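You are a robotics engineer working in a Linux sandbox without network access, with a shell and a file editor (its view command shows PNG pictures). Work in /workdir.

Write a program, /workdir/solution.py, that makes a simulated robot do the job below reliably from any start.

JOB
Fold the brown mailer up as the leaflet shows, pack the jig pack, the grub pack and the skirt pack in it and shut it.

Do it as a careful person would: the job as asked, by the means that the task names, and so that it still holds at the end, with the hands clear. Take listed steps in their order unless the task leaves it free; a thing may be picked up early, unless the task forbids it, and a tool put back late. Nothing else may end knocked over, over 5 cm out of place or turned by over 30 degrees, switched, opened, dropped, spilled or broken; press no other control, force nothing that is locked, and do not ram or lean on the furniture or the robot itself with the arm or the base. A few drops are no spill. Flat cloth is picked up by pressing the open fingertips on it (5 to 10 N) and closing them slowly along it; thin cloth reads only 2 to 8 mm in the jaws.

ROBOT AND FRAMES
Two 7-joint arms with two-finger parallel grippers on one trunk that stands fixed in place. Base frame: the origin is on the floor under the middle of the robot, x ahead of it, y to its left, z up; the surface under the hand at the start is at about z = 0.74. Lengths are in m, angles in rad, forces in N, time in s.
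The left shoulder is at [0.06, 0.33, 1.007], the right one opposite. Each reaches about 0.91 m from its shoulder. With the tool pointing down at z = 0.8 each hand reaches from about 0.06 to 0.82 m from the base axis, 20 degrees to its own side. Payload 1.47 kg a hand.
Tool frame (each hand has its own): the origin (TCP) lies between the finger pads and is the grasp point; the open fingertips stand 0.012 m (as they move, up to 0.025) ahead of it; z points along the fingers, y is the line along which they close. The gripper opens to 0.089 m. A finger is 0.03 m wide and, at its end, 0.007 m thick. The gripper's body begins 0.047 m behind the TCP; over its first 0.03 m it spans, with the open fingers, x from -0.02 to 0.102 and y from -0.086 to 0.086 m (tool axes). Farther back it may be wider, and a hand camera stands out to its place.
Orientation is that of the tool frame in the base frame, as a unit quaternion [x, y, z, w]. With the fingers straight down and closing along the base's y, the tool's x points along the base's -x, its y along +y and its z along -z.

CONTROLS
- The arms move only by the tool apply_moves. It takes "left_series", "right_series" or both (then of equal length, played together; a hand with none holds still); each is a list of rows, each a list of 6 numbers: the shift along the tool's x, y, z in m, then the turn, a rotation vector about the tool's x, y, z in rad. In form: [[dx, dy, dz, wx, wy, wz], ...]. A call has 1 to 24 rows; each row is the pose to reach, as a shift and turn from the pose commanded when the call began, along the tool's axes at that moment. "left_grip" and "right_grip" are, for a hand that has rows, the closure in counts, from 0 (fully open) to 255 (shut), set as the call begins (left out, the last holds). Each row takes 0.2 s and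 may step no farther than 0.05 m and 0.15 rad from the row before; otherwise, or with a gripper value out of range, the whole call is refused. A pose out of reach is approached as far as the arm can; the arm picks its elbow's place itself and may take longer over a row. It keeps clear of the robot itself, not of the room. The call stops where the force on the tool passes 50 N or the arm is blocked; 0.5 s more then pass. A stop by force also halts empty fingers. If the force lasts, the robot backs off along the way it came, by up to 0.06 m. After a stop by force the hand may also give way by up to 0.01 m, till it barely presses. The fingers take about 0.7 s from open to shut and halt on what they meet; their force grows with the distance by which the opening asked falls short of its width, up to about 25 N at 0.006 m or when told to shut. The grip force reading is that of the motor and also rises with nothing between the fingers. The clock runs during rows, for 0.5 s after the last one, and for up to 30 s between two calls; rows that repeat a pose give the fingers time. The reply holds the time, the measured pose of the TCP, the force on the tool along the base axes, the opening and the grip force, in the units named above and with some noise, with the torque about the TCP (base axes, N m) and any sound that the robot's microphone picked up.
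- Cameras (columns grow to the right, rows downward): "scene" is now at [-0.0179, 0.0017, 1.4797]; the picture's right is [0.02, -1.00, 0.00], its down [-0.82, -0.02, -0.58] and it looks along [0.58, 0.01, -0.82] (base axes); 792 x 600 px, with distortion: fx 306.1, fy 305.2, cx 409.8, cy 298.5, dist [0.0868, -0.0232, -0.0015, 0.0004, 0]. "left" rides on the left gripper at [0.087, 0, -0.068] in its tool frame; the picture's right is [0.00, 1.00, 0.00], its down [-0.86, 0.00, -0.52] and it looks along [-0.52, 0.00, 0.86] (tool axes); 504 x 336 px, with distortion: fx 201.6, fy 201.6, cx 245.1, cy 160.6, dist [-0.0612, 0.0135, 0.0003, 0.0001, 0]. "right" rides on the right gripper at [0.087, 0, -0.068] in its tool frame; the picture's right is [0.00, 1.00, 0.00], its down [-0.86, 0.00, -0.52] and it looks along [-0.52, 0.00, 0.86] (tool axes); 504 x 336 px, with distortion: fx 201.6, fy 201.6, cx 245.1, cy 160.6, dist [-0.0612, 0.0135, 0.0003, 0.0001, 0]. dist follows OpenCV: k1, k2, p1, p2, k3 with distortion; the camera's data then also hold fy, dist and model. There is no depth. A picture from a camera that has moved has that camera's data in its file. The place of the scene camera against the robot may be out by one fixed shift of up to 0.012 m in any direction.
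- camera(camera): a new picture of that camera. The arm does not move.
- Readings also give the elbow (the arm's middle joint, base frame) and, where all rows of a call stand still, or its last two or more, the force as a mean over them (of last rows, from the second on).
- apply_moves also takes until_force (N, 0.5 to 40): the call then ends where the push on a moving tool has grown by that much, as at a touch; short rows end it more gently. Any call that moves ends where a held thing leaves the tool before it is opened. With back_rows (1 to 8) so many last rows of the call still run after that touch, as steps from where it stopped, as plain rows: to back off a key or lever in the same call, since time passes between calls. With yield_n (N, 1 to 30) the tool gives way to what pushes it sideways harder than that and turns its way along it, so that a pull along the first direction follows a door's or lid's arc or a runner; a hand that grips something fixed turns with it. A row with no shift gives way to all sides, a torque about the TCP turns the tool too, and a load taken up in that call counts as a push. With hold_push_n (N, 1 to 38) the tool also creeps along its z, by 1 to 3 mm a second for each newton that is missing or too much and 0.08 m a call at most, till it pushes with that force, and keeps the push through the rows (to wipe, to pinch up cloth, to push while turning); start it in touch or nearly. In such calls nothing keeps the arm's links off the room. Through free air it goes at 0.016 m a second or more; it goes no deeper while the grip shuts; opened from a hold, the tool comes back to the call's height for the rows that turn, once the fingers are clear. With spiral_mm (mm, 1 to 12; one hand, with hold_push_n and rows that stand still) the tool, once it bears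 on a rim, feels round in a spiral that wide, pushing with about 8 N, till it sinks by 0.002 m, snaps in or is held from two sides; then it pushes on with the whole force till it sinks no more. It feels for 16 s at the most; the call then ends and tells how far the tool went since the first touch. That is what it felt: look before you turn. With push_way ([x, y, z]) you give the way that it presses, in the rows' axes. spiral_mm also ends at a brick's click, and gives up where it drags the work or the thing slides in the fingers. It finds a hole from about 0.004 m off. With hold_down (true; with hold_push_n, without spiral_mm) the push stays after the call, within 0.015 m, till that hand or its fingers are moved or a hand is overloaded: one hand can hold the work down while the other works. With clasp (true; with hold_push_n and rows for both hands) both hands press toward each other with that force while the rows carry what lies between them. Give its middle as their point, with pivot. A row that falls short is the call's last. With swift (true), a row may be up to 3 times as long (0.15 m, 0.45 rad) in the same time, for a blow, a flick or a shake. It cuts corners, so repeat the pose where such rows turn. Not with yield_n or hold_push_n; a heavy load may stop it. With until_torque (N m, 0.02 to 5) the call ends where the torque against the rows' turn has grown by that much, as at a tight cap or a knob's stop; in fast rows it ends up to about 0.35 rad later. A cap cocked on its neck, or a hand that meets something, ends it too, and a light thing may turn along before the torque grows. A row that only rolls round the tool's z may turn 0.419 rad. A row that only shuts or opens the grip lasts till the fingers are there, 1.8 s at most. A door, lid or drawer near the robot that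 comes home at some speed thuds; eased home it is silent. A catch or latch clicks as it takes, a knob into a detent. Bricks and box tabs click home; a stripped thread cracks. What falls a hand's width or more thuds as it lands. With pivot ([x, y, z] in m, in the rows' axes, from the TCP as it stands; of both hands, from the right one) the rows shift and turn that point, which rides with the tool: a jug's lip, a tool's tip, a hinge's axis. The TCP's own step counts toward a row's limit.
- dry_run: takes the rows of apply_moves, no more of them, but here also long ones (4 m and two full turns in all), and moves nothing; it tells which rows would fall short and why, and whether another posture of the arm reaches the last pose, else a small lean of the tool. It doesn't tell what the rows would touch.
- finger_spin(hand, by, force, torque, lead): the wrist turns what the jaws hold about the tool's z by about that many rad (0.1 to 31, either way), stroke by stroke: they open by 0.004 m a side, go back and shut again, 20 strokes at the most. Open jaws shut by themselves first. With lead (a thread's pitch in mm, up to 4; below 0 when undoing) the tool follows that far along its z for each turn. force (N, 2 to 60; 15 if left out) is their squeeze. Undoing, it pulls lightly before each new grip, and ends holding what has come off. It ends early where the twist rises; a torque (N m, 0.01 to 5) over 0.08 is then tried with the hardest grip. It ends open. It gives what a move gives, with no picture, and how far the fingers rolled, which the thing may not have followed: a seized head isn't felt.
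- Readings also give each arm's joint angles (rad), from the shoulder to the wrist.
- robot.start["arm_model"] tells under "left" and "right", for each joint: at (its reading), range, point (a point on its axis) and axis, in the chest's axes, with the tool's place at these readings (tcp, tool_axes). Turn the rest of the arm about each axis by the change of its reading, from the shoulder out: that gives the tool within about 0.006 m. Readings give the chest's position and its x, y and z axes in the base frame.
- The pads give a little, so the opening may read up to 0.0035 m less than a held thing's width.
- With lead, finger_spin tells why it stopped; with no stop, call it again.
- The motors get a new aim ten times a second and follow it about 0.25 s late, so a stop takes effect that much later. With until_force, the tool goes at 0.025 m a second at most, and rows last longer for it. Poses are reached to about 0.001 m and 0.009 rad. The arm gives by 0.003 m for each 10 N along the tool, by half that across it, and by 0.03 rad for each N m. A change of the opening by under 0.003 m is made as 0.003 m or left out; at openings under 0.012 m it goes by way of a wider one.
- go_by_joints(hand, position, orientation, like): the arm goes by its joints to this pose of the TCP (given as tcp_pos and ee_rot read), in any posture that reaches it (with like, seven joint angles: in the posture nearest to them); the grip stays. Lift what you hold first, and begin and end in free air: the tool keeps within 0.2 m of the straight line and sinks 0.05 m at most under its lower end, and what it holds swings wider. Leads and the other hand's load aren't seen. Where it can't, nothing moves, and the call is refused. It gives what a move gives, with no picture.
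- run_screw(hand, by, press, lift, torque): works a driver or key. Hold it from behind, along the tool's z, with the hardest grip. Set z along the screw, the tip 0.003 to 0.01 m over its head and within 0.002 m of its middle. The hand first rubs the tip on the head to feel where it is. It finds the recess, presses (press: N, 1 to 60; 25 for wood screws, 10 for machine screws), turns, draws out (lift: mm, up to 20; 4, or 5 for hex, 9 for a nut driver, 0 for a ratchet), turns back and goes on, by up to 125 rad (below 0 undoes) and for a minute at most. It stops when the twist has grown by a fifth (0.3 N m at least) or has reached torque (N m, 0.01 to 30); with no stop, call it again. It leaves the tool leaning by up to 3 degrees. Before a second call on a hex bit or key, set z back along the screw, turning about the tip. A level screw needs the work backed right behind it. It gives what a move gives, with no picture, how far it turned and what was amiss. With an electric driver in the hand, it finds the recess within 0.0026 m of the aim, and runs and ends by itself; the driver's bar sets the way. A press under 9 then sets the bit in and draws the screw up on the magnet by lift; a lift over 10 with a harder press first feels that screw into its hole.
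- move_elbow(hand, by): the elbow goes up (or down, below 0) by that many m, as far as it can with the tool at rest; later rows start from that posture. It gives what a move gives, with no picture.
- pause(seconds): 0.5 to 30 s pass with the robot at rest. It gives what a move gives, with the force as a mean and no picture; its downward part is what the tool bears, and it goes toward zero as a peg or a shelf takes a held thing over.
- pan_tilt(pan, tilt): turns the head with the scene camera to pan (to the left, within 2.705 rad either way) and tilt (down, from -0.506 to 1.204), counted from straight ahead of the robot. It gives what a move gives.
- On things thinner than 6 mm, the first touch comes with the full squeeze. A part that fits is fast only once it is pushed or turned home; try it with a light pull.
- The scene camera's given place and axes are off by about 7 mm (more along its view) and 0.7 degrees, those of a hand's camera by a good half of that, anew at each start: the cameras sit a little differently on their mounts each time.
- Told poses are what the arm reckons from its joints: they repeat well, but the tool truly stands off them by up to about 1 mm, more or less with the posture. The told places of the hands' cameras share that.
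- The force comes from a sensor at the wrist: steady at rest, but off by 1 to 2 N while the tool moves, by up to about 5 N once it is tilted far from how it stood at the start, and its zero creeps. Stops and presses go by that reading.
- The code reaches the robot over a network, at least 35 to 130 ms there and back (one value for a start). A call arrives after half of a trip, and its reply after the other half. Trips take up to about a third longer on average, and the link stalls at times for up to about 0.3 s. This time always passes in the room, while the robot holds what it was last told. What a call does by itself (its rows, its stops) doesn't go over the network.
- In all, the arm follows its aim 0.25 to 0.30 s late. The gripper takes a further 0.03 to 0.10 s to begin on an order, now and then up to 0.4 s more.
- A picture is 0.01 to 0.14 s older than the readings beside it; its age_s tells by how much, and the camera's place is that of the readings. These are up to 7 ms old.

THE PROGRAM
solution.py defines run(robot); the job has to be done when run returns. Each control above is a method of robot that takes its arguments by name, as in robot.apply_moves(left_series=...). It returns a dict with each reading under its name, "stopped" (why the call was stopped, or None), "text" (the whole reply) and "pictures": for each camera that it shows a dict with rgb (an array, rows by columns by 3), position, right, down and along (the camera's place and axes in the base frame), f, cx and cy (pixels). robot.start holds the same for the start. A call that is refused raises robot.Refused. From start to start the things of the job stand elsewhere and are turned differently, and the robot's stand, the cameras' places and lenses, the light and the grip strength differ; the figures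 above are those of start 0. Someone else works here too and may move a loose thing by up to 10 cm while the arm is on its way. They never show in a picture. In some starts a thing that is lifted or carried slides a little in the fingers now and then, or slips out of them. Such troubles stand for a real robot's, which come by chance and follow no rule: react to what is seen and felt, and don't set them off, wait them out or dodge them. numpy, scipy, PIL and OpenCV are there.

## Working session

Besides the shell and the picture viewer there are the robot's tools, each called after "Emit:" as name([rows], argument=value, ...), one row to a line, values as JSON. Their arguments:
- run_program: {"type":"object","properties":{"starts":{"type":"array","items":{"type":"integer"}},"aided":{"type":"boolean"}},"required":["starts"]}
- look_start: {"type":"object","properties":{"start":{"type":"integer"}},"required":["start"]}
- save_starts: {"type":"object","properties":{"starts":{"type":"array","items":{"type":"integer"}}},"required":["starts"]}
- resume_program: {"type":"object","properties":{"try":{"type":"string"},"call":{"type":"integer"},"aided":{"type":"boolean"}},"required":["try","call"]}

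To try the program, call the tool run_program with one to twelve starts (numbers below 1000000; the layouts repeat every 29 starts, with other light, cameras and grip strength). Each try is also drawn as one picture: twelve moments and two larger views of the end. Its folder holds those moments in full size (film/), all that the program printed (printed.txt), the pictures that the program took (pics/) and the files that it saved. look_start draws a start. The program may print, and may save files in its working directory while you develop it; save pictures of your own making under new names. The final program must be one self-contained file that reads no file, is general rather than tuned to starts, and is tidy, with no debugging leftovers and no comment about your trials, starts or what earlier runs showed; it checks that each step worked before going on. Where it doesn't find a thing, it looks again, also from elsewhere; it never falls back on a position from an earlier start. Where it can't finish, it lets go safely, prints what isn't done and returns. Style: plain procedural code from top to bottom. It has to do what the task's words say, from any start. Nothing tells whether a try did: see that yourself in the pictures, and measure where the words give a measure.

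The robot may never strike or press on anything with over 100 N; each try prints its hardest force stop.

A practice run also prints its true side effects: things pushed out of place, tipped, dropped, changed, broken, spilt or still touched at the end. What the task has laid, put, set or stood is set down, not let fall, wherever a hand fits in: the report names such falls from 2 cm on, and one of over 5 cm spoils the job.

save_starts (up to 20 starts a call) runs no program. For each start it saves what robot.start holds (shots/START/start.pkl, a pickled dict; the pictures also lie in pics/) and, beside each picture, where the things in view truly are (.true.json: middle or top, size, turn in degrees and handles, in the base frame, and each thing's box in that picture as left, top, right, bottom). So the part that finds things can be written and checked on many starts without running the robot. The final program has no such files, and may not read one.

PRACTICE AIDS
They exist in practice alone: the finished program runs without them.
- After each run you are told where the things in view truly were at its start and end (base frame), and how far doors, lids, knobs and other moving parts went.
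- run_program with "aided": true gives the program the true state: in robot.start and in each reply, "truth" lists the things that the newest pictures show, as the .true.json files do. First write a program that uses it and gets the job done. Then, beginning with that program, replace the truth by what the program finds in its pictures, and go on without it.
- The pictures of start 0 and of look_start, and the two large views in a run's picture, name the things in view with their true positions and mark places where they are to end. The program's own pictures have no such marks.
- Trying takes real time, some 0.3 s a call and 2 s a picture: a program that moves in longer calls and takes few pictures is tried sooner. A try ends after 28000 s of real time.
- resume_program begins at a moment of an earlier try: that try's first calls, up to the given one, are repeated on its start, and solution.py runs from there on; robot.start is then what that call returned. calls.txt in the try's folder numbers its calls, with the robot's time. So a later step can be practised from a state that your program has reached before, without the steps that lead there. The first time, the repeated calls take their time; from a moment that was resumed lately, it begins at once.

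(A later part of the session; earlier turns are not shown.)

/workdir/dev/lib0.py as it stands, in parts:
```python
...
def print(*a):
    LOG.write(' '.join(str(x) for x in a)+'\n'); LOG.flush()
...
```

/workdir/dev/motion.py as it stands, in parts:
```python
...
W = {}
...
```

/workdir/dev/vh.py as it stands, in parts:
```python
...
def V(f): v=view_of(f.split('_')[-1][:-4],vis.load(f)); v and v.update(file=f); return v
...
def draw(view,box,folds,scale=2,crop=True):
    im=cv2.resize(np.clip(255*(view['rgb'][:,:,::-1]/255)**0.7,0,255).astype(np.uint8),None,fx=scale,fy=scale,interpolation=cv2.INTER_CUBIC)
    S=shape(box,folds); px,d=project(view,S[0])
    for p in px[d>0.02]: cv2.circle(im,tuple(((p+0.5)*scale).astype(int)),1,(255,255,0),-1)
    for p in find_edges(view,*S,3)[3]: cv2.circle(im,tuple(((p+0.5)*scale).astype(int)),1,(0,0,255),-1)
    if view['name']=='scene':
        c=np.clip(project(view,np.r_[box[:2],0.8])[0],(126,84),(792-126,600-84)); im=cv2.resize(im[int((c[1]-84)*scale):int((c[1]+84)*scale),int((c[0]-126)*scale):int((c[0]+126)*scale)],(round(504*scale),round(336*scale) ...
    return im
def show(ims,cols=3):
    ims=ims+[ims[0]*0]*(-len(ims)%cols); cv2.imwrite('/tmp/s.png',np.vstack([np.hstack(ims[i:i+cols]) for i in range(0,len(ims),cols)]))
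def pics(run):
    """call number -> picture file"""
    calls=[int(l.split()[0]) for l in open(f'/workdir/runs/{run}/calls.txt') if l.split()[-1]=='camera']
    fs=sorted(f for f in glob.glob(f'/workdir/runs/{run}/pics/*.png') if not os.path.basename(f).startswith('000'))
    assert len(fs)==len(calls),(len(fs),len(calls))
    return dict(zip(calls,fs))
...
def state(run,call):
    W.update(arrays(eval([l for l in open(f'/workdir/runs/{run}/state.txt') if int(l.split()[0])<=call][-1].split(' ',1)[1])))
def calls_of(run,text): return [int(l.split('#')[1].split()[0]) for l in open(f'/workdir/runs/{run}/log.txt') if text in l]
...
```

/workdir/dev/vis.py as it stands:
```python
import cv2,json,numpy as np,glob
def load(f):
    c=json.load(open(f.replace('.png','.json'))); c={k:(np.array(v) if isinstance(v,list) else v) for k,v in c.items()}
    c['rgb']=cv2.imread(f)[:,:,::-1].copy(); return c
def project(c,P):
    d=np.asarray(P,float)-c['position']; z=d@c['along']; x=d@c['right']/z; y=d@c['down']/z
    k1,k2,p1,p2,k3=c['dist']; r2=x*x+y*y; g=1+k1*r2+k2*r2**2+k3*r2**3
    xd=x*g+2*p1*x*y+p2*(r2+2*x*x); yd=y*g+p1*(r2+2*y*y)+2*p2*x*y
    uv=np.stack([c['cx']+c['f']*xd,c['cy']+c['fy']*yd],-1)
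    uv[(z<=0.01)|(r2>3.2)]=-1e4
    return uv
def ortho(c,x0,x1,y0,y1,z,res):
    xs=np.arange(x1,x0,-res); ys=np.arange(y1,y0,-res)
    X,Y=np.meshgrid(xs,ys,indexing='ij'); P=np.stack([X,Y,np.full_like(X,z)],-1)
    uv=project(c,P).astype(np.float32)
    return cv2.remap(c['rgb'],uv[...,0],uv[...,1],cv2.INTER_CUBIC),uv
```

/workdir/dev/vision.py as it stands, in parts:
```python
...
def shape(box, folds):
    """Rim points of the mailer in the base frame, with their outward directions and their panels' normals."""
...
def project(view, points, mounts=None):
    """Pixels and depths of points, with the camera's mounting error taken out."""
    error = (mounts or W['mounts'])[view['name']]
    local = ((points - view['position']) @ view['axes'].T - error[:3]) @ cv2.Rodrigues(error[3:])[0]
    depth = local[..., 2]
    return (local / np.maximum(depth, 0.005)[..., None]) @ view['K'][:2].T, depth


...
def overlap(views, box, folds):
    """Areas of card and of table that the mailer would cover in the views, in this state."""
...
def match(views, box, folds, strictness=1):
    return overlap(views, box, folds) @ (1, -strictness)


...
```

```bash
cd /workdir/dev; cat vision.py; cat real.py
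```

```text
EAR = np.array([(3, 0), (71, 0), (68, 38), (55, 63), (6, 63), (3, 60)]) / 1000
WING = np.array([(3, 0), (4.5, 11), (9, 21), (15.5, 31), (25, 41), (38, 51), (57, 63.5), (100, 63.5), (122.5, 0)]) / 1000
FLAP = np.array([(0, -92.5), (46, -92.5), (60, -86), (66, -72), (66, 72), (60, 86), (46, 92.5), (0, 92.5)]) / 1000


def oblong(u0, u1, v0, v1):
    return np.array([(u0, v0), (u1, v0), (u1, v1), (u0, v1)])


def blank():
    """The panels as (parent, point of the hinge, its axis, outline); u points to the lid and v to the left."""
    panels = {'floor': (None, (0.0665, 0), (0, 1, 0), oblong(-0.133, 0, -0.108, 0.108)),
              'front': ('floor', (-0.133, 0), (0, 1, 0), oblong(-0.0735, 0, -0.105, 0.105)),
              'back': (None, (0.0665, 0), (0, -1, 0), oblong(0, 0.0725, -0.105, 0.105)),
              'lid': ('back', (0.0725, 0), (0, -1, 0), oblong(0, 0.130, -0.097, 0.097)),
              'flap': ('lid', (0.130, 0), (0, -1, 0), FLAP)}
    for s, side in HAND.items():
        panels[side + ' front ear'] = ('front', (0, 0.105 * s), (s, 0, 0), EAR * (-1, s))
        panels[side + ' back ear'] = ('back', (0, 0.105 * s), (s, 0, 0), EAR * (1, s))
        panels[side + ' wing'] = ('lid', (0, 0.097 * s), (s, 0, 0), WING * (1, s))
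        panels[side + ' wall'] = ('floor', (-0.0665, 0.108 * s), (s, 0, 0), oblong(-0.068, 0.068, 0, 0.073 * s))
        panels[side + ' top'] = (side + ' wall', (0, 0.073 * s), (s, 0, 0), oblong(-0.061, 0.061, 0, 0.007 * s))
        panels[side + ' inner'] = (side + ' top', (0, 0.007 * s), (s, 0, 0), oblong(-0.061, 0.061, 0, 0.072 * s))
    return panels


def rim(outline):
    """Points round an outline, each with its outward direction; corners have none."""
    points = []
    for a, b in zip(outline, np.roll(outline, -1, axis=0)):
        out = unit((b - a)[::-1] * (1, -1))
        out *= np.sign(out @ (a - outline.mean(0)))
        n = int(np.linalg.norm(b - a) / 0.007)
        points += [[(*a, 0), (0, 0, 0)]] + [[(*(a + (b - a) * (k + 0.5) / n), 0), (*out, 0)] for k in range(n)]
    return np.array(points, float)


PANELS = blank()
RIMS = {name: rim(panel[3]) for name, panel in PANELS.items()}
ENDS = np.cumsum([len(points) for points in RIMS.values()])[:-1]


def shape(box, folds):
    """Rim points of the mailer in the base frame, with their outward directions and their panels' normals."""
    placed, parts = {None: (turn(UP, box[2]), np.array([box[0], box[1], W['table'] + 0.0015]))}, []
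    for name, (parent, point, axis, _) in PANELS.items():
        R, p = placed[parent]
        R, p = placed[name] = R @ cv2.Rodrigues(np.radians(folds.get(name, 0.0)) * np.array(axis, float))[0], p + R[:, :2] @ point
        points = RIMS[name] @ R.T
        parts.append((points[:, 0] + p, points[:, 1], np.tile(R[:, 2], (len(points), 1))))
    return [np.vstack(part) for part in zip(*parts)]


def view_of(name, picture):
    """A picture freed of distortion and colour cast, with its pixels sorted into card and table."""
    K = np.array([[picture['f'], 0, picture['cx']], [0, picture['fy'], picture['cy']], [0, 0, 1.0]])
    rgb = cv2.undistort(np.asarray(picture['rgb'], np.float32), K, np.array(picture['dist'], float)) + 1
    smooth = cv2.GaussianBlur(rgb, (0, 0), 0.8)
    if name not in W['tint']:
        red, green, blue = smooth.reshape(-1, 3).T
        greenish = smooth.reshape(-1, 3)[(green ** 2 > 1.27 * red * blue) & (green > 1.04 * red) & (green > 25)]
        if len(greenish) < 3000:
            return None
        W['tint'][name] = np.median(greenish / greenish[:, 1:2], axis=0) / (0.79, 1, 0.86)
    rgb, smooth = rgb / W['tint'][name].astype(np.float32), smooth / W['tint'][name].astype(np.float32)
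    red, green, blue = smooth.transpose(2, 0, 1)
    return dict(name=name, K=K, rgb=rgb, smooth=smooth, position=np.array(picture['position'], float),
                axes=np.array([picture['right'], picture['down'], picture['along']], float),
                card=(red > 1.1 * green) & (red < 1.55 * green) & (blue < 0.83 * green) & (red > 14),
                table=(red < 0.89 * green) & (blue < 0.96 * green) & (blue > 0.68 * green) & (green > 14))


def project(view, points, mounts=None):
    """Pixels and depths of points, with the camera's mounting error taken out."""
    error = (mounts or W['mounts'])[view['name']]
    local = ((points - view['position']) @ view['axes'].T - error[:3]) @ cv2.Rodrigues(error[3:])[0]
    depth = local[..., 2]
    return (local / np.maximum(depth, 0.005)[..., None]) @ view['K'][:2].T, depth


def sample(image, pixels):
    pixels = pixels.astype(np.float32)
    return cv2.remap(image.astype(np.float32), pixels[..., 0], pixels[..., 1], cv2.INTER_LINEAR)


def silhouette(view, points, normals):
    mask = np.zeros(view['card'].shape, np.uint8)
    pixels, depth = project(view, np.stack([points + 0.0015 * normals, points - 0.0015 * normals], axis=1))
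    for panel, ahead in zip(np.split(pixels, ENDS), np.split(depth > 0.02, ENDS)):
        if ahead.sum() > 2:
            cv2.fillConvexPoly(mask, cv2.convexHull((panel[ahead] * 8).round().astype(np.int32)), 1, shift=3)
    return mask > 0


def overlap(views, box, folds):
    """Areas of card and of table that the mailer would cover in the views, in this state."""
    points, _, normals = shape(box, folds)
    areas = np.zeros(2)
    for view in views:
        mask = silhouette(view, points, normals)
        pixel = np.linalg.norm(view['position'] - spot(1, 0.04 * UP)) / view['K'][0, 0]
        areas += [pixel ** 2 * np.count_nonzero(mask & view[kind]) for kind in ('card', 'table')]
    return areas


def match(views, box, folds, strictness=1):
    return overlap(views, box, folds) @ (1, -strictness)


def climb(views, box, folds):
    """Shift and turn the pose for as long as the mailer's silhouette matches clearly better."""
    best = match(views, box, folds)
    for step in (0.04, 0.02, 0.01):
        while True:
            score, pose = max((match(views, box + nudge, folds), tuple(box + nudge))
                              for nudge in np.vstack([np.eye(3), -np.eye(3)]) * step * (1, 1, 300))
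            if score < best + 0.01 * abs(best) + 1e-5:
                break
            best, box = score, np.array(pose)
    return box


def find_edges(view, points, outward, normals, reach):
    """Where the picture shows the step from card to table near each point of the mailer's silhouette."""
    pixels, depth = project(view, points)
    along = project(view, points + 0.001 * np.cross(normals, outward))[0] - pixels
    across = along[:, ::-1] * (1, -1) / np.maximum(np.linalg.norm(along, axis=1), 1e-9)[:, None]
    across *= np.sign(np.sum(across * (project(view, points + 0.001 * outward)[0] - pixels), axis=1))[:, None]
    face = 0.0015 * np.sign(np.sum(across * (project(view, points + 0.001 * normals)[0] - pixels), axis=1))
    pixels = project(view, points + face[:, None] * normals)[0]
    steps = np.arange(-reach - 3, reach + 3.1, 0.5)
    lines = pixels[:, None] + steps[:, None] * across[:, None]
    covered = sample(silhouette(view, points, normals), pixels[:, None] + np.array([[2.0], [3.0], [4.5]]) * across[:, None])
    card, table = sample(view['card'], lines) > 0.5, sample(view['table'], lines) > 0.5
    step = card[:, :-12] & card[:, 1:-11] & table[:, 11:-1] & table[:, 12:]
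    step[:, 1:-1] &= step[:, 2:] | step[:, :-2]
    use = np.flatnonzero((depth > 0.05) & (np.linalg.norm(along, axis=1) > 0.1) & (covered.max(1) < 0.5) & step.any(1))
    first = np.argmin(np.where(step[use], np.abs(steps[6:-6]), np.inf), axis=1)
    offset, warmth = steps[6 + first], view['rgb'][..., 0] - 0.79 * view['rgb'][..., 1]
    for _ in range(2 if len(use) else 0):
        window = offset[:, None] + np.arange(-3.25, 3.3, 0.5)
        profile = sample(warmth, pixels[use, None] + window[..., None] * across[use, None])
        inside, outside = profile[:, :3].mean(1, keepdims=True), profile[:, -3:].mean(1, keepdims=True)
        offset += 0.5 * np.clip((profile - outside) / np.maximum(inside - outside, 2), 0, 1)[:, 3:-3].sum(1) - 2
    return use, face[use, None], across[use], pixels[use] + offset[:, None] * across[use]


def fit(views, box, folds, loose, cameras=(), reaches=(12, 8, 5, 3, 3)):
    """Fit the pose, the loose folds (name: spread in degrees) and the named cameras' mounts to the edges."""
    def unpack(x):
        mounts = {**W['mounts'], **dict(zip(cameras, x[3 + len(loose):].reshape(-1, 6)))}
        return x[:3], {**folds, **dict(zip(loose, x[3:]))}, mounts

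    def misses(x):
        pose, angles, mounts = unpack(x)
        points, _, normals = shape(pose, angles)
        return np.concatenate([np.sum(across * (project(view, points[use] + face * normals[use], mounts)[0] - found), axis=1)
                               for view, (use, face, across, found) in zip(views, edges)])

    guess = np.r_[box, [folds.get(name, 0.0) for name in loose], np.zeros(6 * len(cameras))]
    spread = np.r_[0.02, 0.02, 10, list(loose.values()), np.tile([0.003] * 3 + [0.004] * 3, len(cameras))]
    x = np.r_[guess[:3 + len(loose)], np.ravel([W['mounts'][name] for name in cameras])]
    for reach in reaches:
        edges = [find_edges(view, *shape(*unpack(x)[:2]), reach) for view in views]
        miss = misses(x)
        J = np.column_stack([(misses(x + 0.01 * nudge) - miss) / 0.01 for nudge in np.diag(spread)])
        change = np.zeros(len(x))
        for _ in range(6):
            weight = 1 / (1 + ((miss + J @ change) / (0.25 * reach)) ** 2) / (0.3 * reach) ** 2
            change = np.linalg.solve(J.T * weight @ J + np.eye(len(x)), (guess - x) / spread - J.T @ (weight * miss))
        x = x + change * spread
        W['mounts'] = unpack(x)[2]
    return *unpack(x)[:2], misses(x)


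def from_above(view, kind, xs, ys, z):
    """One layer of a view, laid out on a level plane."""
    pixels, depth = project(view, np.stack(np.broadcast_arrays(xs[:, None], ys, z), axis=-1))
    pixels[depth < 0.05] = -9
    return sample(view[kind], pixels)


def search_blank(views):
    """Rough pose of the flat blank anywhere on the table."""
    cell, half = 0.006, 60
    xs, ys = np.arange(-0.1, 1.2, cell), np.arange(-0.7, 1.0, cell)
    votes = sum(from_above(view, 'card', xs, ys, W['table']) - from_above(view, 'table', xs, ys, W['table']) for view in views)
    best = (-np.inf, None)
    for yaw in range(-180, 180, 4):
        stencil = np.zeros((2 * half + 1, 2 * half + 1), np.uint8)
        for panel in np.split(shape((0, 0, yaw), {})[0], ENDS):
            cv2.fillConvexPoly(stencil, cv2.convexHull((panel[:, 1::-1] / cell + half).round().astype(np.int32)), 1)
        stencil = 1.5 * stencil - 0.5 * cv2.dilate(stencil, np.ones((7, 7), np.uint8))
        score = cv2.filter2D(np.clip(votes, -1, 1), -1, stencil.astype(np.float32), borderType=cv2.BORDER_CONSTANT)
        i, j = np.unravel_index(score.argmax(), score.shape)
        best = max(best, (score[i, j], (xs[i], ys[j], yaw)))
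    return np.array(best[1])


def table_edge(views):
    """x of the table's front edge, as seen from above by the hand cameras."""
    xs, ys, found = np.arange(0.12, 0.6, 0.001), np.arange(-0.1, 0.5, 0.01), []
    for view in views:
        rgb, green = (from_above(view, kind, xs, ys, W['table']) for kind in ('rgb', 'table'))
        card = from_above(view, 'card', xs, ys, W['table'])
        for k in range(len(ys)):
            i = np.argmax(np.convolve(green[:, k] > 0.5, np.ones(25), 'valid') == 25)
            if i > 20 and rgb[i - 20, k].min() > 8 and green[:i - 8, k].max() < 0.5 and card[i - 20:i, k].max() < 0.5:
                share = rgb[i - 10:i + 11, k] @ (-1, 1, 0)
                share = np.clip((share - share[:3].mean()) / max(share[-3:].mean() - share[:3].mean(), 1), 0, 1)
                found.append(xs[i + 10] + 0.0005 - 0.001 * share.sum())
    return np.median(found) if len(found) > 15 else None


def snapshots(names=('scene', 'left', 'right')):
    wait(0.5)
    views = [view_of(name, W['robot'].camera(camera=name)['pictures'][name]) for name in names]
    return [view for view in views if view]


def well_seen(views, box, folds, miss):
    card, table = overlap(views, box, folds)
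    note('fit', len(miss), np.count_nonzero(np.abs(miss) < 1), round(table / max(card, 1e-9), 3))
    return table < 0.06 * card and np.count_nonzero(np.abs(miss) < 1) > max(50, 0.55 * len(miss))


def look(doubtful=None):
    """Measure the mailer's pose and folds; the doubtful ones (name: angle hoped for) may stand at any angle."""
    def better(new, old):
        return match(views, *new, 5) > match(views, *old, 5) + 0.015 * match(views, *old)

    W['views'] = views = snapshots()
    doubtful = doubtful or {}
    hoped, unchanged = ((climb(views, W['box'], folds), folds) for folds in (W['folds'] | doubtful, W['folds']))
    box, folds = unchanged if better(unchanged, hoped) else hoped
    for name in 2 * list(doubtful):
        other = max((folds | {name: a} for a in range(-10, 131, 10)), key=lambda angles: match(views, box, angles, 5))
        if better((box, other), (box, folds)):
            box, folds = climb(views, box, other), other
    loose = {name: 8 if name in doubtful else 3 for name in PANELS if name in doubtful or name not in W['fixed']}
    box, folds, miss = fit(views, box, folds, loose)
    if not well_seen(views, box, folds, miss):
        raise Setback('the mailer could not be made out')
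    W['box'], W['folds'] = box, folds
    seen()


def check_unmoved():
    views = snapshots()
    box = climb(views, W['box'], W['folds'])
    note('unmoved', box - W['box'])
    if match(views, box, W['folds']) > 1.05 * match(views, W['box'], W['folds']):
        raise Setback('the mailer has moved')


def in_box(point):
    return turn(UP, -W['box'][2]) @ (point - spot(1, np.zeros(3)))


def over_floor(point):
    return np.all(np.abs(in_box(point)[:2]) < (0.066, 0.1))


def pack_blobs(view, height):
    """Oblongs of a pack's size and colour as (misfit, middle, direction of the long side, is on the bare table)."""
    cell = 0.0015
    xs, ys = np.arange(0.15, 0.95, cell), np.arange(-0.6, 0.6, cell)
    mask = (from_above(view, 'pack', xs, ys, W['table'] + height) > 0.5).astype(np.uint8)
    mask = cv2.morphologyEx(mask, cv2.MORPH_CLOSE, cv2.getStructuringElement(cv2.MORPH_ELLIPSE, (9, 9)))
    for contour in cv2.findContours(mask, cv2.RETR_EXTERNAL, cv2.CHAIN_APPROX_SIMPLE)[0]:
        corners = cv2.boxPoints(cv2.minAreaRect(contour))[:, ::-1] * cell + (xs[0], ys[0])
        short, long = sorted(np.diff(corners[:3], axis=0), key=np.linalg.norm)
        size = np.array([np.linalg.norm(long), np.linalg.norm(short)])
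        if np.all((size > (0.075, 0.034)) & (size < (0.122, 0.072))) and cv2.contourArea(cv2.convexHull(contour)) * cell ** 2 > 0.8 * size.prod():
            middle = np.r_[corners.mean(0), W['table'] + height]
            beside = [middle + np.r_[0.034 * side * unit(short) + k * long, 0] for side in (1, -1) for k in (-0.3, 0, 0.3)]
            bare = sample(view['table'], project(view, np.array([beside]))[0]).mean() > 0.6
            yield np.abs(size - (0.095, 0.046)).sum(), middle, np.degrees(np.arctan2(long[1], long[0])), bare


def pack_colour(view, name):
    """Pixels that have the pack's own colour, or its hue under a lamp's glare."""
    red, green, blue = view['smooth'].transpose(2, 0, 1)
    level = np.median(green[view['table'] | view['card']])
    r, g, b = ((layer / level) ** 2.2 for layer in (red, green, blue))
    if name == 'jig':
        plain = (red > 1.5 * green) & (blue < np.where(r > 0.4, 0.54, 0.38) * green)
        glared = (r - b > 0.7) & (np.abs(g - b - 0.22 * (r - b)) < 0.1 * (r - b))
    elif name == 'grub':
        plain = (red < 0.78 * green) & (blue < 0.68 * green)
        glared = (g - r > 0.5) & (g - b > 0.9 * (g - r)) & (r > 1)
    else:
        plain = (red < 0.82 * green) & (blue > 1.33 * green)
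        glared = (b - r > 0.7) & (g - r < 0.55 * (b - r))
    glared = cv2.morphologyEx((glared & (green < 235)).astype(np.uint8), cv2.MORPH_OPEN, np.ones((3, 3), np.uint8))
    return (plain | (glared > 0)) & (red + green + blue > 45)


def find_pack(views, name):
    """Middle and direction of a pack that lies on the order board, on the table or in the mailer; None if unseen."""
    found, (points, _, normals) = [], shape(W['box'], W['folds'])
    for view in views:
        mailer = silhouette(view, points, normals)
        view['pack'] = pack_colour(view, name)
        for height in (0.008, 0.011, 0.020):
            for misfit, middle, yaw, bare in pack_blobs(view, height):
                inside = over_floor(middle)
                hidden = not inside and sample(mailer, project(view, middle[None, None])[0]).item() > 0.5
                if height == (0.011 if inside else 0.008 if bare else 0.020) and not hidden:
                    found.append((misfit + 0.02 * np.linalg.norm(view['position'] - middle), middle, yaw))
    return min(found, key=lambda entry: entry[0])[1:] if found else None

np.set_printoptions(precision=4,suppress=True,linewidth=220)
import time
LOG=open('log.txt','w'); T0=time.time()
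def say(*a):
    LOG.write(' '.join(str(x) for x in a)+'\n'); LOG.flush()
QUIET={'hold'}
STATE=open('state.txt','w'); JOINTS=open('joints.txt','w')
def plain(x):
    if isinstance(x,np.ndarray): return ('ARR',x.tolist())
    if isinstance(x,dict): return {k:plain(v) for k,v in x.items()}
    if isinstance(x,(list,tuple)): return type(x)(plain(v) for v in x)
    return x.item() if isinstance(x,np.generic) else x
def arrays(x):
    if isinstance(x,tuple) and len(x)==2 and isinstance(x[0],str) and x[0]=='ARR': return np.array(x[1])
    if isinstance(x,dict): return {k:arrays(v) for k,v in x.items()}
    if isinstance(x,(list,tuple)): return type(x)(arrays(v) for v in x)
    return x
def resume(robot):
    RESUME=min(RESUMES,key=lambda r:abs(r[2]-robot.start['time_s']))
    W.update(arrays(RESUME[1])); W.update(robot=Count(robot),arms=MODEL,reply=robot.start,views=[]); W['robot'].n=RESUME[0]
    if 'left_tcp_pos' not in robot.start: wait(0.5)
    note('resumed'); return RESUME[3]
LAST={}; TRUE={}; FRESH=set()
def short(n): return ''.join(w[0] for w in n.split()).upper() if n not in('lid',) else 'lid'
class Enough(Exception): pass
def note(tag,*a):
    if tag in QUIET: return
    ch=[]
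    for n,x in TRUE.items():
        if 'now' in x and abs(x['now']-LAST.get(n,0))>0.9: ch.append('%s=%.0f'%(short(n),x['now'])); LAST[n]=x['now']
        if n=='brown mailer' or n.endswith('pack') or n=='order board':
            pose=(round(x['centre'][0],3),round(x['centre'][1],3),round(x['centre'][2],3),round(x['yaw']+90*(n=='brown mailer')),x['tilt'])
            if n.endswith('pack') and 'brown mailer' in TRUE:
                b=TRUE['brown mailer']; d=turn(UP,-b['yaw']-90)@(np.array(x['centre'])-[*b['centre'][:2],0.74])
                if abs(d[0])<0.08 and abs(d[1])<0.12:
                    pose=(*np.round(d,3).tolist(),round((x['yaw']-b['yaw'])%180-90),x['tilt'])
                    if n in LAST and np.all(np.abs(np.array(pose)-LAST[n])<(0.003,0.003,0.002,3,3)): continue
            if pose!=LAST.get(n): ch.append(n[:3]+str(pose).replace(' ','')); LAST[n]=pose
    STATE.write('%d %r\n'%(W['robot'].n,plain({k:v for k,v in W.items() if k not in('robot','reply','arms','views')}))); STATE.flush()
    for h in('left','right'):
        e=np.round(W['reply'].get(h+'_elbow',LAST.get(h,np.zeros(3))),2)
        if np.abs(e-LAST.get(h,0)).max()>0.12: ch.append('elbow%s%s'%(h[0].upper(),e)); LAST[h]=e
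    say('%5.1f'%W['reply']['time_s'],'#%d'%W['robot'].n,tag,*[np.round(x,1) if isinstance(x,np.ndarray) and np.abs(x).max()>0.9 else np.round(x,4) if isinstance(x,float) else x for x in a],' '.join(ch))
    if tag=='NOT DONE':
        LAST['fails',a[0]]=LAST.get(('fails',a[0]),0)+1
        if LAST['fails',a[0]]>=TRIES: raise Enough
    if tag=='DONE' and (a[0]==UNTIL or W['reply']['time_s']>LIMIT): raise Enough
NAMES={'front':'front wall','back':'back wall','lid':'lid','flap':'tuck flap'}
for h_ in('left','right'): NAMES.update({h_+' front ear':h_+' front ear',h_+' back ear':h_+' back ear',h_+' wing':h_+' lid wing',h_+' wall':h_+' outer wall',h_+' top':h_+' wall top',h_+' inner':h_+' inner wall'})
def seen():
    if 'brown mailer' not in TRUE: return note('seen',W['box'].round(3).tolist(),' '.join('%s %.0f'%(short(v),W['folds'][k]) for k,v in NAMES.items() if abs(W['folds'][k])>6))
    b=TRUE['brown mailer']; e=W['box']-[b['centre'][0],b['centre'][1],b['yaw']+90]
    note('seen',np.round(e*[1000,1000,1],1).tolist(),' '.join('%s %.0f/%.0f'%(short(v),W['folds'][k],TRUE[v]['now']) for k,v in NAMES.items() if v in FRESH and abs(W['folds'][k]-TRUE[v]['now'])>4))
class Count:
    def __init__(s,r): s.r=r; s.n=0; s.start=r.start; s.Refused=r.Refused; s.last=None
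    def __getattr__(s,k):
        def f(**kw):
            s.n+=1
            try: r=getattr(s.r,k)(**kw)
            except s.Refused as e: s.n-=1; say('   REFUSED',k,str(e)[:300]); raise
            if k!='camera' or s.last!='camera': FRESH.clear()
            s.last=k
            if 'left_joint angles' in r: JOINTS.write('%d %s %s\n'%(s.n,k,' '.join('%.3f'%x for h in('left','right') for x in [*r[h+'_joint angles'],*r[h+'_elbow'],*r[h+'_tcp_pos']]))); JOINTS.flush()
            if 'right_elbow' in r and r['right_elbow'][1]<-0.335 and s.n>1: say('   ELBOW #%d'%s.n,r['right_elbow'])
            for x in r.get('truth',[]): n=x['name'].replace('brown mailer ',''); TRUE[n]=x; FRESH.add(n)
            for key,v in r.items():
                if key.split('_',1)[-1] not in('tcp_pos','ee_rot','ft_force','ft_torque','width','grasp_force','joint angles','elbow','mean force') and key not in('taken','text','pictures','truth','time_s','chest position','chest axes','head pan, tilt') and v and 'joints allow' not in key and 'stop' not in key[:4] and k!='dry_run': say('   NOTE #%d'%s.n,key,':',str(v)[:200])
            return r
        return f
def err(s):
    p,R=measured(s); p0,R0=W['aim'][s]
    return 'err %s %.1f'%(np.round((p-p0)*1000,1),np.degrees(np.linalg.norm(rotvec(R@R0.T))))
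def nn(s,*a): note(*a, force(s), err(s), opening(s))
def snap(*cams):
    for c in cams: W['robot'].camera(camera=c)
TRIES=3; UNTIL=None; LIMIT=1200
whole=run
def run(robot):
    try: main(robot)
    except Setback as e: note('SETBACK',e,force(1),force(-1))
    except Enough: pass
    say('real %.0f s'%(time.time()-T0))
MODEL={'left': {'at': [1.32121, -0.36774, -0.78714, 2.13454, -0.26861, 1.2816, -2.49792], 'range': [[-3.05433, 3.05433], [-2.02458, 2.05949], [-3.05433, 3.05433], [-0.05236, 3.15905], [-3.05433, 3.05433], [-1.65806, 3.10669], [-3.05433, 3.05433]], 'point': [[0.06, 0.33, 0.0], [0.06, 0.33, 0.0], [0.034, 0.4321, 0.2734], [0.0786, 0.4077, 0.2867], [0.37, 0.2135, 0.2611], [0.37, 0.2135, 0.2611], [0.4307, 0.1676, 0.1642]], 'axis': [[0.0, 0.0, -1.0], [0.969, 0.247, 0.0], [0.0888, -0.3484, -0.9331], [0.5207, 0.8149, -0.2547], [-0.7652, 0.5778, 0.2841], [0.6025, 0.7981, -0.0001], [-0.0008, 0.0008, 1.0]], 'slides': [False, False, False, False, False, False, False], 'tcp': [0.4308, 0.1675, 0.0144], 'tool_axes': [[-1.0, 0.003, -0.0008], [0.003, 1.0, -0.0008], [0.0008, -0.0008, -1.0]]}, 'right': {'at': [0.64455, -0.18378, -0.39078, 2.09527, -0.07435, 1.21772, -2.85588], 'range': [[-3.05433, 3.05433], [-2.02458, 2.05949], [-3.05433, 3.05433], [-0.05236, 3.15905], [-3.05433, 3.05433], [-1.65806, 3.10669], [-3.05433, 3.05433]], 'point': [[0.06, -0.33, 0.0], [0.06, -0.33, 0.0], [0.0172, -0.3622, 0.2881], [0.0674, -0.3495, 0.2969], [0.403, -0.257, 0.251], [0.403, -0.257, 0.251], [0.4759, -0.2356, 0.1539]], 'axis': [[0.0, 0.0, 1.0], [-0.6008, 0.7994, 0.0], [-0.1461, -0.1098, 0.9832], [-0.2561, 0.9641, 0.0696], [0.9003, 0.2641, -0.346], [-0.2816, 0.9595, -0.0001], [-0.0001, -0.0002, -1.0]], 'slides': [False, False, False, False, False, False, False], 'tcp': [0.4759, -0.2356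, 0.0041], 'tool_axes': [[-1.0, 0.0002, 0.0001], [0.0002, 1.0, -0.0001], [-0.0001, -0.0002, -1.0]]}}
```

```bash
cd /workdir/runs/059_start9; ls; cat printed.txt | tail -30; tail -60 log.txt | cut -c1-260
```

```text
calls.txt
film
film.png
joints.txt
log.txt
pics
printed.txt
solution.py
state.txt
Trying again to pack the jig pack: no pack is between the fingers
722.6 #484 flap squeezed 172 [-1.5  0.4  4.1] 0.009 TF=172
725.8 #485 flap flat [-0.8 -0.  -1.2] 0.009 bro(0.519,0.151,0.742,-1,1)
729.2 #487 flap free bro(0.519,0.151,0.741,-1,0) TF=101
737.4 #494 fit 739 667 0.026 
737.4 #494 seen [1.0, -0.6, -0.5]  
737.4 #494 DONE crease the tuck flap 
742.7 #499 unmoved [0. 0. 0.] 
745.4 #500 clasp -0.003 [-0.1  3.3  0.6] [-0.3 -2.9  0.7] bro(0.52,0.15,0.742,-1,0) LLW=88 RLW=89 lid=-1
746.5 #501 clasp -0.0055 [-0.3  5.5  1.4] [-0.2 -4.9  0.8] LLW=89 RLW=90
747.8 #502 clasp -0.0074 [0.5 7.4 1.7] [-1.2 -7.   1.3] LLW=91 RLW=92
749.0 #503 clasp -0.0089 [0.5 9.  1.9] [-1.2 -8.4  1.5] 
750.1 #504 clasp -0.0099 [ 0.5 10.2  1.9] [-1.1 -9.8  1.5] bro(0.52,0.149,0.742,-1,0) RLW=93
752.9 #505 lid 20 [0.7 8.9 3.5] [ 0.3 -9.8  4.1] bro(0.521,0.149,0.741,0,0) BW=91 lid=15
755.1 #506 lid 38 [0.8 9.5 2.4] [ -1.3 -11.2   3.9] RLW=94 lid=33
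757.8 #507 lid 58.0 [-0.1  9.9  1.4] [  0.8 -10.2   1.5] bro(0.522,0.15,0.741,0,0) lid=54 TF=100
760.8 #508 wings inside bro(0.514,0.15,0.741,-1,0) LLW=88 RLW=88 lid=35
768.0 #515 fit 685 625 0.008 
768.0 #515 seen [-0.3, -0.8, -0.6] LLW 92/88 
768.0 #515 DONE put the wings inside 
772.8 #520 unmoved [0. 0. 0.] elbowL[0.03 0.33 1.3 ]
777.2 #522 tuck (53, 118) [-0.57  0.58  0.03] [-1.5  0.6  2.6] bro(0.515,0.15,0.741,-2,0) RLW=88 lid=52 TF=116
779.0 #523 tuck (62, 118) [-1.2  0.4 -0.8] [0.6 0.5 2.6] bro(0.516,0.15,0.741,-2,0) LLW=89 lid=60 TF=114
781.0 #524 tuck (72, 107) [-0.26  0.24 -0.23] [-1.9  0.4  2.3] lid=71 TF=103
783.2 #525 guide away 
785.8 #526 tucked [-1.2  0.1  2.7] lid=87 TF=99
787.8 #527 tucked lid=75 TF=102
794.4 #534 fit 793 717 0.021 
794.4 #534 seen [-0.5, -1.0, -0.2]  
794.4 #534 DONE tuck the flap in 
800.8 #539 unmoved [0. 0. 0.] 
805.8 #542 press lid 0.084 [-1.  -0.1  2. ] err [-0.4  0.2  0.1] 0.2 0.0 LWT=85 lid=86 TF=99
807.2 #543 press lid 0.079 [-1.1 -0.2  2.6] err [-0.5  0.1  0.9] 0.2 0.0 LIW=95 lid=88
808.4 #544 press lid 0.076 [-0.8 -0.3  1.7] err [-0.3  0.2  0.4] 0.2 0.0 lid=90
809.6 #545 press lid 0.074 [-1.4 -0.   3.2] err [-0.2  0.2  0.6] 0.2 0.0 lid=92
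810.8 #546 press lid 0.072 [-3.1  0.5  6.7] err [-0.2  0.2  2.4] 0.2 0.0 
812.0 #547 press lid 0.07 [-5.   1.1 10.7] err [-0.2  0.2  4.3] 0.2 0.0 
822.3 #556 fit 789 717 0.025 
822.3 #556 seen [0.2, -0.8, -0.2] lid 85/92 
822.3 #556 NOT DONE shut the lid 
828.4 #561 unmoved [0. 0. 0.] 
833.3 #564 press lid 0.084 [-0.62  0.14 -0.09] err [-0.4  0.1 -0.4] 0.2 0.0 
834.7 #565 press lid 0.079 [-0.58  0.06 -0.05] err [-0.3  0.2 -0.7] 0.2 0.0 
835.9 #566 press lid 0.076 [-0.53  0.13 -0.13] err [-0.4  0.3 -0.7] 0.2 0.0 
837.1 #567 press lid 0.074 [-0.9  0.3  2.2] err [0.  0.4 0.5] 0.2 0.0 
838.3 #568 press lid 0.072 [-2.9  0.8  6.3] err [0.  0.4 2.3] 0.4 0.0 
839.5 #569 press lid 0.07 [-4.9  1.4 10.6] err [0.  0.4 4.2] 0.5 0.0 
849.5 #578 fit 812 727 0.025 
849.5 #578 seen [0.2, -0.8, -0.2] lid 84/92 
849.5 #578 NOT DONE shut the lid 
855.6 #583 unmoved [0. 0. 0.] 
860.8 #586 press lid 0.084 [-0.54  0.03 -0.3 ] err [-0.3  0.  -0.6] 0.2 0.0 
862.2 #587 press lid 0.079 [-0.61 -0.04 -0.3 ] err [ 0.1 -0.1 -0.7] 0.2 0.0 
863.4 #588 press lid 0.076 [-0.82  0.1  -0.46] err [-0.1  0.1  0. ] 0.2 0.0 
864.6 #589 press lid 0.074 [-1.4  0.2  2.1] err [ 0.3 -0.1  0.6] 0.2 0.0 
865.8 #590 press lid 0.072 [-3.4  0.7  5.9] err [ 0.3 -0.1  2.4] 0.3 0.0 
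867.0 #591 press lid 0.07 [-5.2  1.1  9.9] err [ 0.5 -0.2  4.3] 0.4 0.0 
876.9 #600 fit 821 724 0.026 
876.9 #600 seen [0.5, -0.8, -0.2] lid 84/92 
876.9 #600 NOT DONE shut the lid 
real 2278 s
```

```bash
cd /workdir/runs; for d in 059_* 058_*; do echo $d $(grep -B1 "DONE shut the lid" $d/log.txt | grep seen | tr '\n' ' '); done; ls 059_start9/pics | tail -12; cat ../dev/vh.py; grep -h "press lid" 059_start{18,31,33,35,36}/log.txt | cut -c1-150
```

```text
059_start18 801.6 #531 seen [-0.3, -0.2, 0.3]
059_start31 866.3 #575 seen [-0.4, 1.8, -0.3] TF 95/99
059_start33 798.2 #536 seen [-0.6, -0.1, -0.5]
059_start35 811.0 #551 seen [-0.3, -0.0, -0.1]
059_start36 798.7 #518 seen [-0.7, 0.4, -0.2]
059_start39 817.2 #514 seen [0.6, 0.7, 0.0] TF 96/100
059_start40 857.7 #567 seen [-1.2, 1.2, 0.4]
059_start43 837.5 #536 seen [-0.8, -0.8, -0.3]
059_start46 767.6 #518 seen [-1.8, 0.9, -0.3] TF 95/100
059_start47 810.0 #533 seen [0.5, 0.3, -0.1]
059_start48 808.4 #518 seen [0.9, 0.6, -0.3]
059_start9 822.3 #556 seen [0.2, -0.8, -0.2] lid 85/92 849.5 #578 seen [0.2, -0.8, -0.2] lid 84/92 876.9 #600 seen [0.5, -0.8, -0.2] lid 84/92
058_start0 902.5 #575 seen [1.2, 0.4, 0.4] TF 96/100
058_start11 861.4 #553 seen [0.2, 0.3, -0.3] TF 95/100
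058_start13 851.5 #580 seen [-1.4, -0.7, 0.3]
058_start14 810.8 #538 seen [0.4, -1.1, -0.0]
058_start15 823.6 #550 seen [-0.0, -1.2, -0.4]
058_start16 792.6 #514 seen [-1.5, 1.7, 0.2] TF 95/99
058_start18
058_start5 782.5 #519 seen [-1.0, 0.4, -0.5] TF 96/100
058_start8
058_start9
614_scene.json
614_scene.png
615_left.json
615_left.png
616_right.json
616_right.png
631_scene.json
631_scene.png
632_left.json
632_left.png
633_right.json
633_right.png
import sys,glob,json,time,os; sys.path.insert(0,'/workdir/dev')
import vis
for f in ('motion','vision'): exec(compile(open('/workdir/dev/%s.py'%f).read(),f,'exec'))
np.set_printoptions(precision=4,suppress=True,linewidth=220)
def reset(): W.update(table=0.74,tint={},mounts={n:np.zeros(6) for n in('scene','left','right')})
def V(f): v=view_of(f.split('_')[-1][:-4],vis.load(f)); v and v.update(file=f); return v
def truth0(n): return {x['name']:x for x in json.load(open(f'/workdir/shots/{n}/pics/000_scene.true.json'))['things']}
def draw(view,box,folds,scale=2,crop=True):
    im=cv2.resize(np.clip(255*(view['rgb'][:,:,::-1]/255)**0.7,0,255).astype(np.uint8),None,fx=scale,fy=scale,interpolation=cv2.INTER_CUBIC)
    S=shape(box,folds); px,d=project(view,S[0])
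    for p in px[d>0.02]: cv2.circle(im,tuple(((p+0.5)*scale).astype(int)),1,(255,255,0),-1)
    for p in find_edges(view,*S,3)[3]: cv2.circle(im,tuple(((p+0.5)*scale).astype(int)),1,(0,0,255),-1)
    if view['name']=='scene':
        c=np.clip(project(view,np.r_[box[:2],0.8])[0],(126,84),(792-126,600-84)); im=cv2.resize(im[int((c[1]-84)*scale):int((c[1]+84)*scale),int((c[0]-126)*scale):int((c[0]+126)*scale)],(round(504*scale),round(336*scale)))
    return im
def show(ims,cols=3):
    ims=ims+[ims[0]*0]*(-len(ims)%cols); cv2.imwrite('/tmp/s.png',np.vstack([np.hstack(ims[i:i+cols]) for i in range(0,len(ims),cols)]))
def pics(run):
    """call number -> picture file"""
    calls=[int(l.split()[0]) for l in open(f'/workdir/runs/{run}/calls.txt') if l.split()[-1]=='camera']
    fs=sorted(f for f in glob.glob(f'/workdir/runs/{run}/pics/*.png') if not os.path.basename(f).startswith('000'))
    assert len(fs)==len(calls),(len(fs),len(calls))
    return dict(zip(calls,fs))
def arrays(x):
    if isinstance(x,tuple) and len(x)==2 and isinstance(x[0],str) and x[0]=='ARR': return np.array(x[1])
    if isinstance(x,dict): return {k:arrays(v) for k,v in x.items()}
    if isinstance(x,(list,tuple)): return type(x)(arrays(v) for v in x)
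    return x
def state(run,call):
    W.update(arrays(eval([l for l in open(f'/workdir/runs/{run}/state.txt') if int(l.split()[0])<=call][-1].split(' ',1)[1])))
def calls_of(run,text): return [int(l.split('#')[1].split()[0]) for l in open(f'/workdir/runs/{run}/log.txt') if text in l]
def note(*a): pass
def seen(): pass
785.1 #517 press lid 0.084 [-0.3  0.1  2.5] err [ 0.4 -0.7  0.7] 0.1 0.0 lid=86 TF=99 elbowL[0.1  0.31 1.3 ]
786.5 #518 press lid 0.079 [-0.1 -0.2  2.7] err [ 0.2 -0.6  0.3] 0.1 0.0 lid=89
787.7 #519 press lid 0.076 [-0.5 -0.2  2.8] err [ 0.3 -0.6  1.1] 0.1 0.0 lid=90
788.9 #520 press lid 0.074 [-0.4 -0.2  3. ] err [ 0.3 -0.6  0.9] 0.1 0.0 lid=91
790.1 #521 press lid 0.072 [-2.4  0.4  7.3] err [ 0.4 -0.7  2.7] 0.3 0.0 
791.4 #522 press lid 0.07 [-4.4  1.  11.6] err [ 0.5 -0.7  4.5] 0.3 0.0 
848.4 #561 press lid 0.084 [-1.2  0.6  2.8] err [ 0.3 -0.1  0.8] 0.1 0.0 RWT=82 lid=86
849.8 #562 press lid 0.079 [-1.   0.7  3.7] err [ 0.  -0.4  1. ] 0.2 0.0 RIW=97 lid=88
851.0 #563 press lid 0.076 [-0.2  0.1  2.9] err [-0.2 -0.3  0.3] 0.1 0.0 lid=90
852.2 #564 press lid 0.074 [-1.2  0.2  4. ] err [ 0.  -0.5  1.2] 0.1 0.0 
853.4 #565 press lid 0.072 [-2.4  0.4  5.9] err [-0.1 -0.4  2.1] 0.1 0.0 lid=92
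854.6 #566 press lid 0.07 [-4.4  1.  10.1] err [-0.1 -0.4  4. ] 0.1 0.0 
781.8 #522 press lid 0.084 [ 0.1 -0.3  1.2] err [ 0.1 -0.1  0.9] 0.2 0.0 lid=86 TF=100 elbowL[0.1  0.31 1.3 ]
783.2 #523 press lid 0.079 [-0.4 -0.2  3. ] err [0.1 0.1 1.5] 0.2 0.0 lid=88
784.4 #524 press lid 0.076 [ 0.  -0.4  1.5] err [0.2 0.  0.9] 0.1 0.0 lid=90
785.6 #525 press lid 0.074 [-0.2 -0.1  2.5] err [-0.   0.   1.4] 0.2 0.0 
786.8 #526 press lid 0.072 [-1.4  0.2  5. ] err [ 0.2 -0.1  2.3] 0.2 0.0 lid=92
788.0 #527 press lid 0.07 [-3.4  0.8  9.4] err [ 0.3 -0.1  4.2] 0.3 0.0 
794.9 #537 press lid 0.084 [-0.3 -1.5  2.2] err [0.1 0.2 0.8] 0.1 0.0 lid=86 TF=99 elbowL[0.1  0.31 1.3 ]
796.3 #538 press lid 0.079 [-0.8 -1.4  4. ] err [0.1 0.1 1.2] 0.1 0.0 lid=88
797.4 #539 press lid 0.076 [-0.3 -1.5  3.2] err [-0.   0.3  0.7] 0.1 0.0 lid=90
798.6 #540 press lid 0.074 [-0.5 -1.7  3.3] err [-0.   0.2  1. ] 0.1 0.0 lid=91
799.8 #541 press lid 0.072 [-1.5 -1.4  5.7] err [-0.1  0.4  2.3] 0.1 0.0 
801.0 #542 press lid 0.07 [-3.6 -0.9 10.2] err [-0.1  0.4  4.1] 0.2 0.0 
781.9 #504 press lid 0.084 [-1.2 -0.2  2.2] err [-0.3  0.5  0.4] 0.1 0.0 lid=86 TF=99 elbowL[0.1  0.31 1.3 ]
783.4 #505 press lid 0.079 [-1.3 -0.2  3.1] err [-0.6  0.5  1.6] 0.2 0.0 lid=88
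784.6 #506 press lid 0.076 [-1.9 -0.2  2.6] err [0.4 0.3 0.8] 0.2 0.0 LWT=84 lid=90
785.8 #507 press lid 0.074 [-1.4 -0.4  2.7] err [0.3 0.4 1.3] 0.2 0.0 RWT=84
787.0 #508 press lid 0.072 [-2.5 -0.   6. ] err [0.6 0.3 2.4] 0.3 0.0 LIW=95 lid=92
788.3 #509 press lid 0.07 [-4.   0.4  9.5] err [0.6 0.3 4.3] 0.3 0.0 
```

```bash
cd /workdir/dev; cat > /tmp/v1.py <<'E'
exec(open('/workdir/dev/vh.py').read())
run='059_start9'
c=calls_of(run,'NOT DONE shut the lid')[0]
state(run,c)
P=pics(run)
fs=[P[k] for k in sorted(P) if k<=c][-3:]
print(fs,W['box'],W['folds'])
vs=[V(f) for f in fs]
ims=[draw(v,W['box'],W['folds'],2) for v in vs]+[draw(v,W['box'],W['folds']|{'lid':91,'flap':99},2) for v in vs]
def crop(im,v):
    if v['name']=='scene': return im[36:636,200:800]
    c=project(v,np.r_[W['box'][:2],0.8])[0]*2
    x=int(np.clip(c[0]-300,0,im.shape[1]-600)); y=int(np.clip(c[1]-300,0,im.shape[0]-600)); return im[y:y+600,x:x+600]
show([crop(im,v) for im,v in zip(ims,vs+vs)])
for lid in range(78,96,2): print(lid, match(vs,W['box'],W['folds']|{'lid':lid},5)*1e4, overlap(vs,W['box'],W['folds']|{'lid':lid})*1e4)
E
python /tmp/v1.py
```

```text
['/workdir/runs/059_start9/pics/587_scene.png', '/workdir/runs/059_start9/pics/588_left.png', '/workdir/runs/059_start9/pics/589_right.png'] [ 0.5162  0.1492 -2.1549] {'floor': 0, 'front': 90, 'back': 90, 'lid': 85.00567215060371, 'flap': 98.64962663602843, 'left front ear': 90, 'left back ear': 90, 'left wing': 88.1543897297411, 'left wall': 90, 'left top': 83, 'left inner': 97, 'right front ear': 90, 'right back ear': 90, 'right wing': 87.89196607409919, 'right wall': 90, 'right top': 83, 'right inner': 97}
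78 700.5398250116747 [866.5475  33.2015]
80 722.1226400653327 [866.5475  28.885 ]
82 740.6768219849478 [866.5475  25.1741]
84 755.0982831046122 [866.5475  22.2898]
86 758.4525733812759 [866.5475  21.619 ]
88 758.4525733812759 [866.5475  21.619 ]
90 758.4525733812759 [866.5475  21.619 ]
92 758.4525733812759 [866.5475  21.619 ]
94 758.4525733812759 [866.5475  21.619 ]
```

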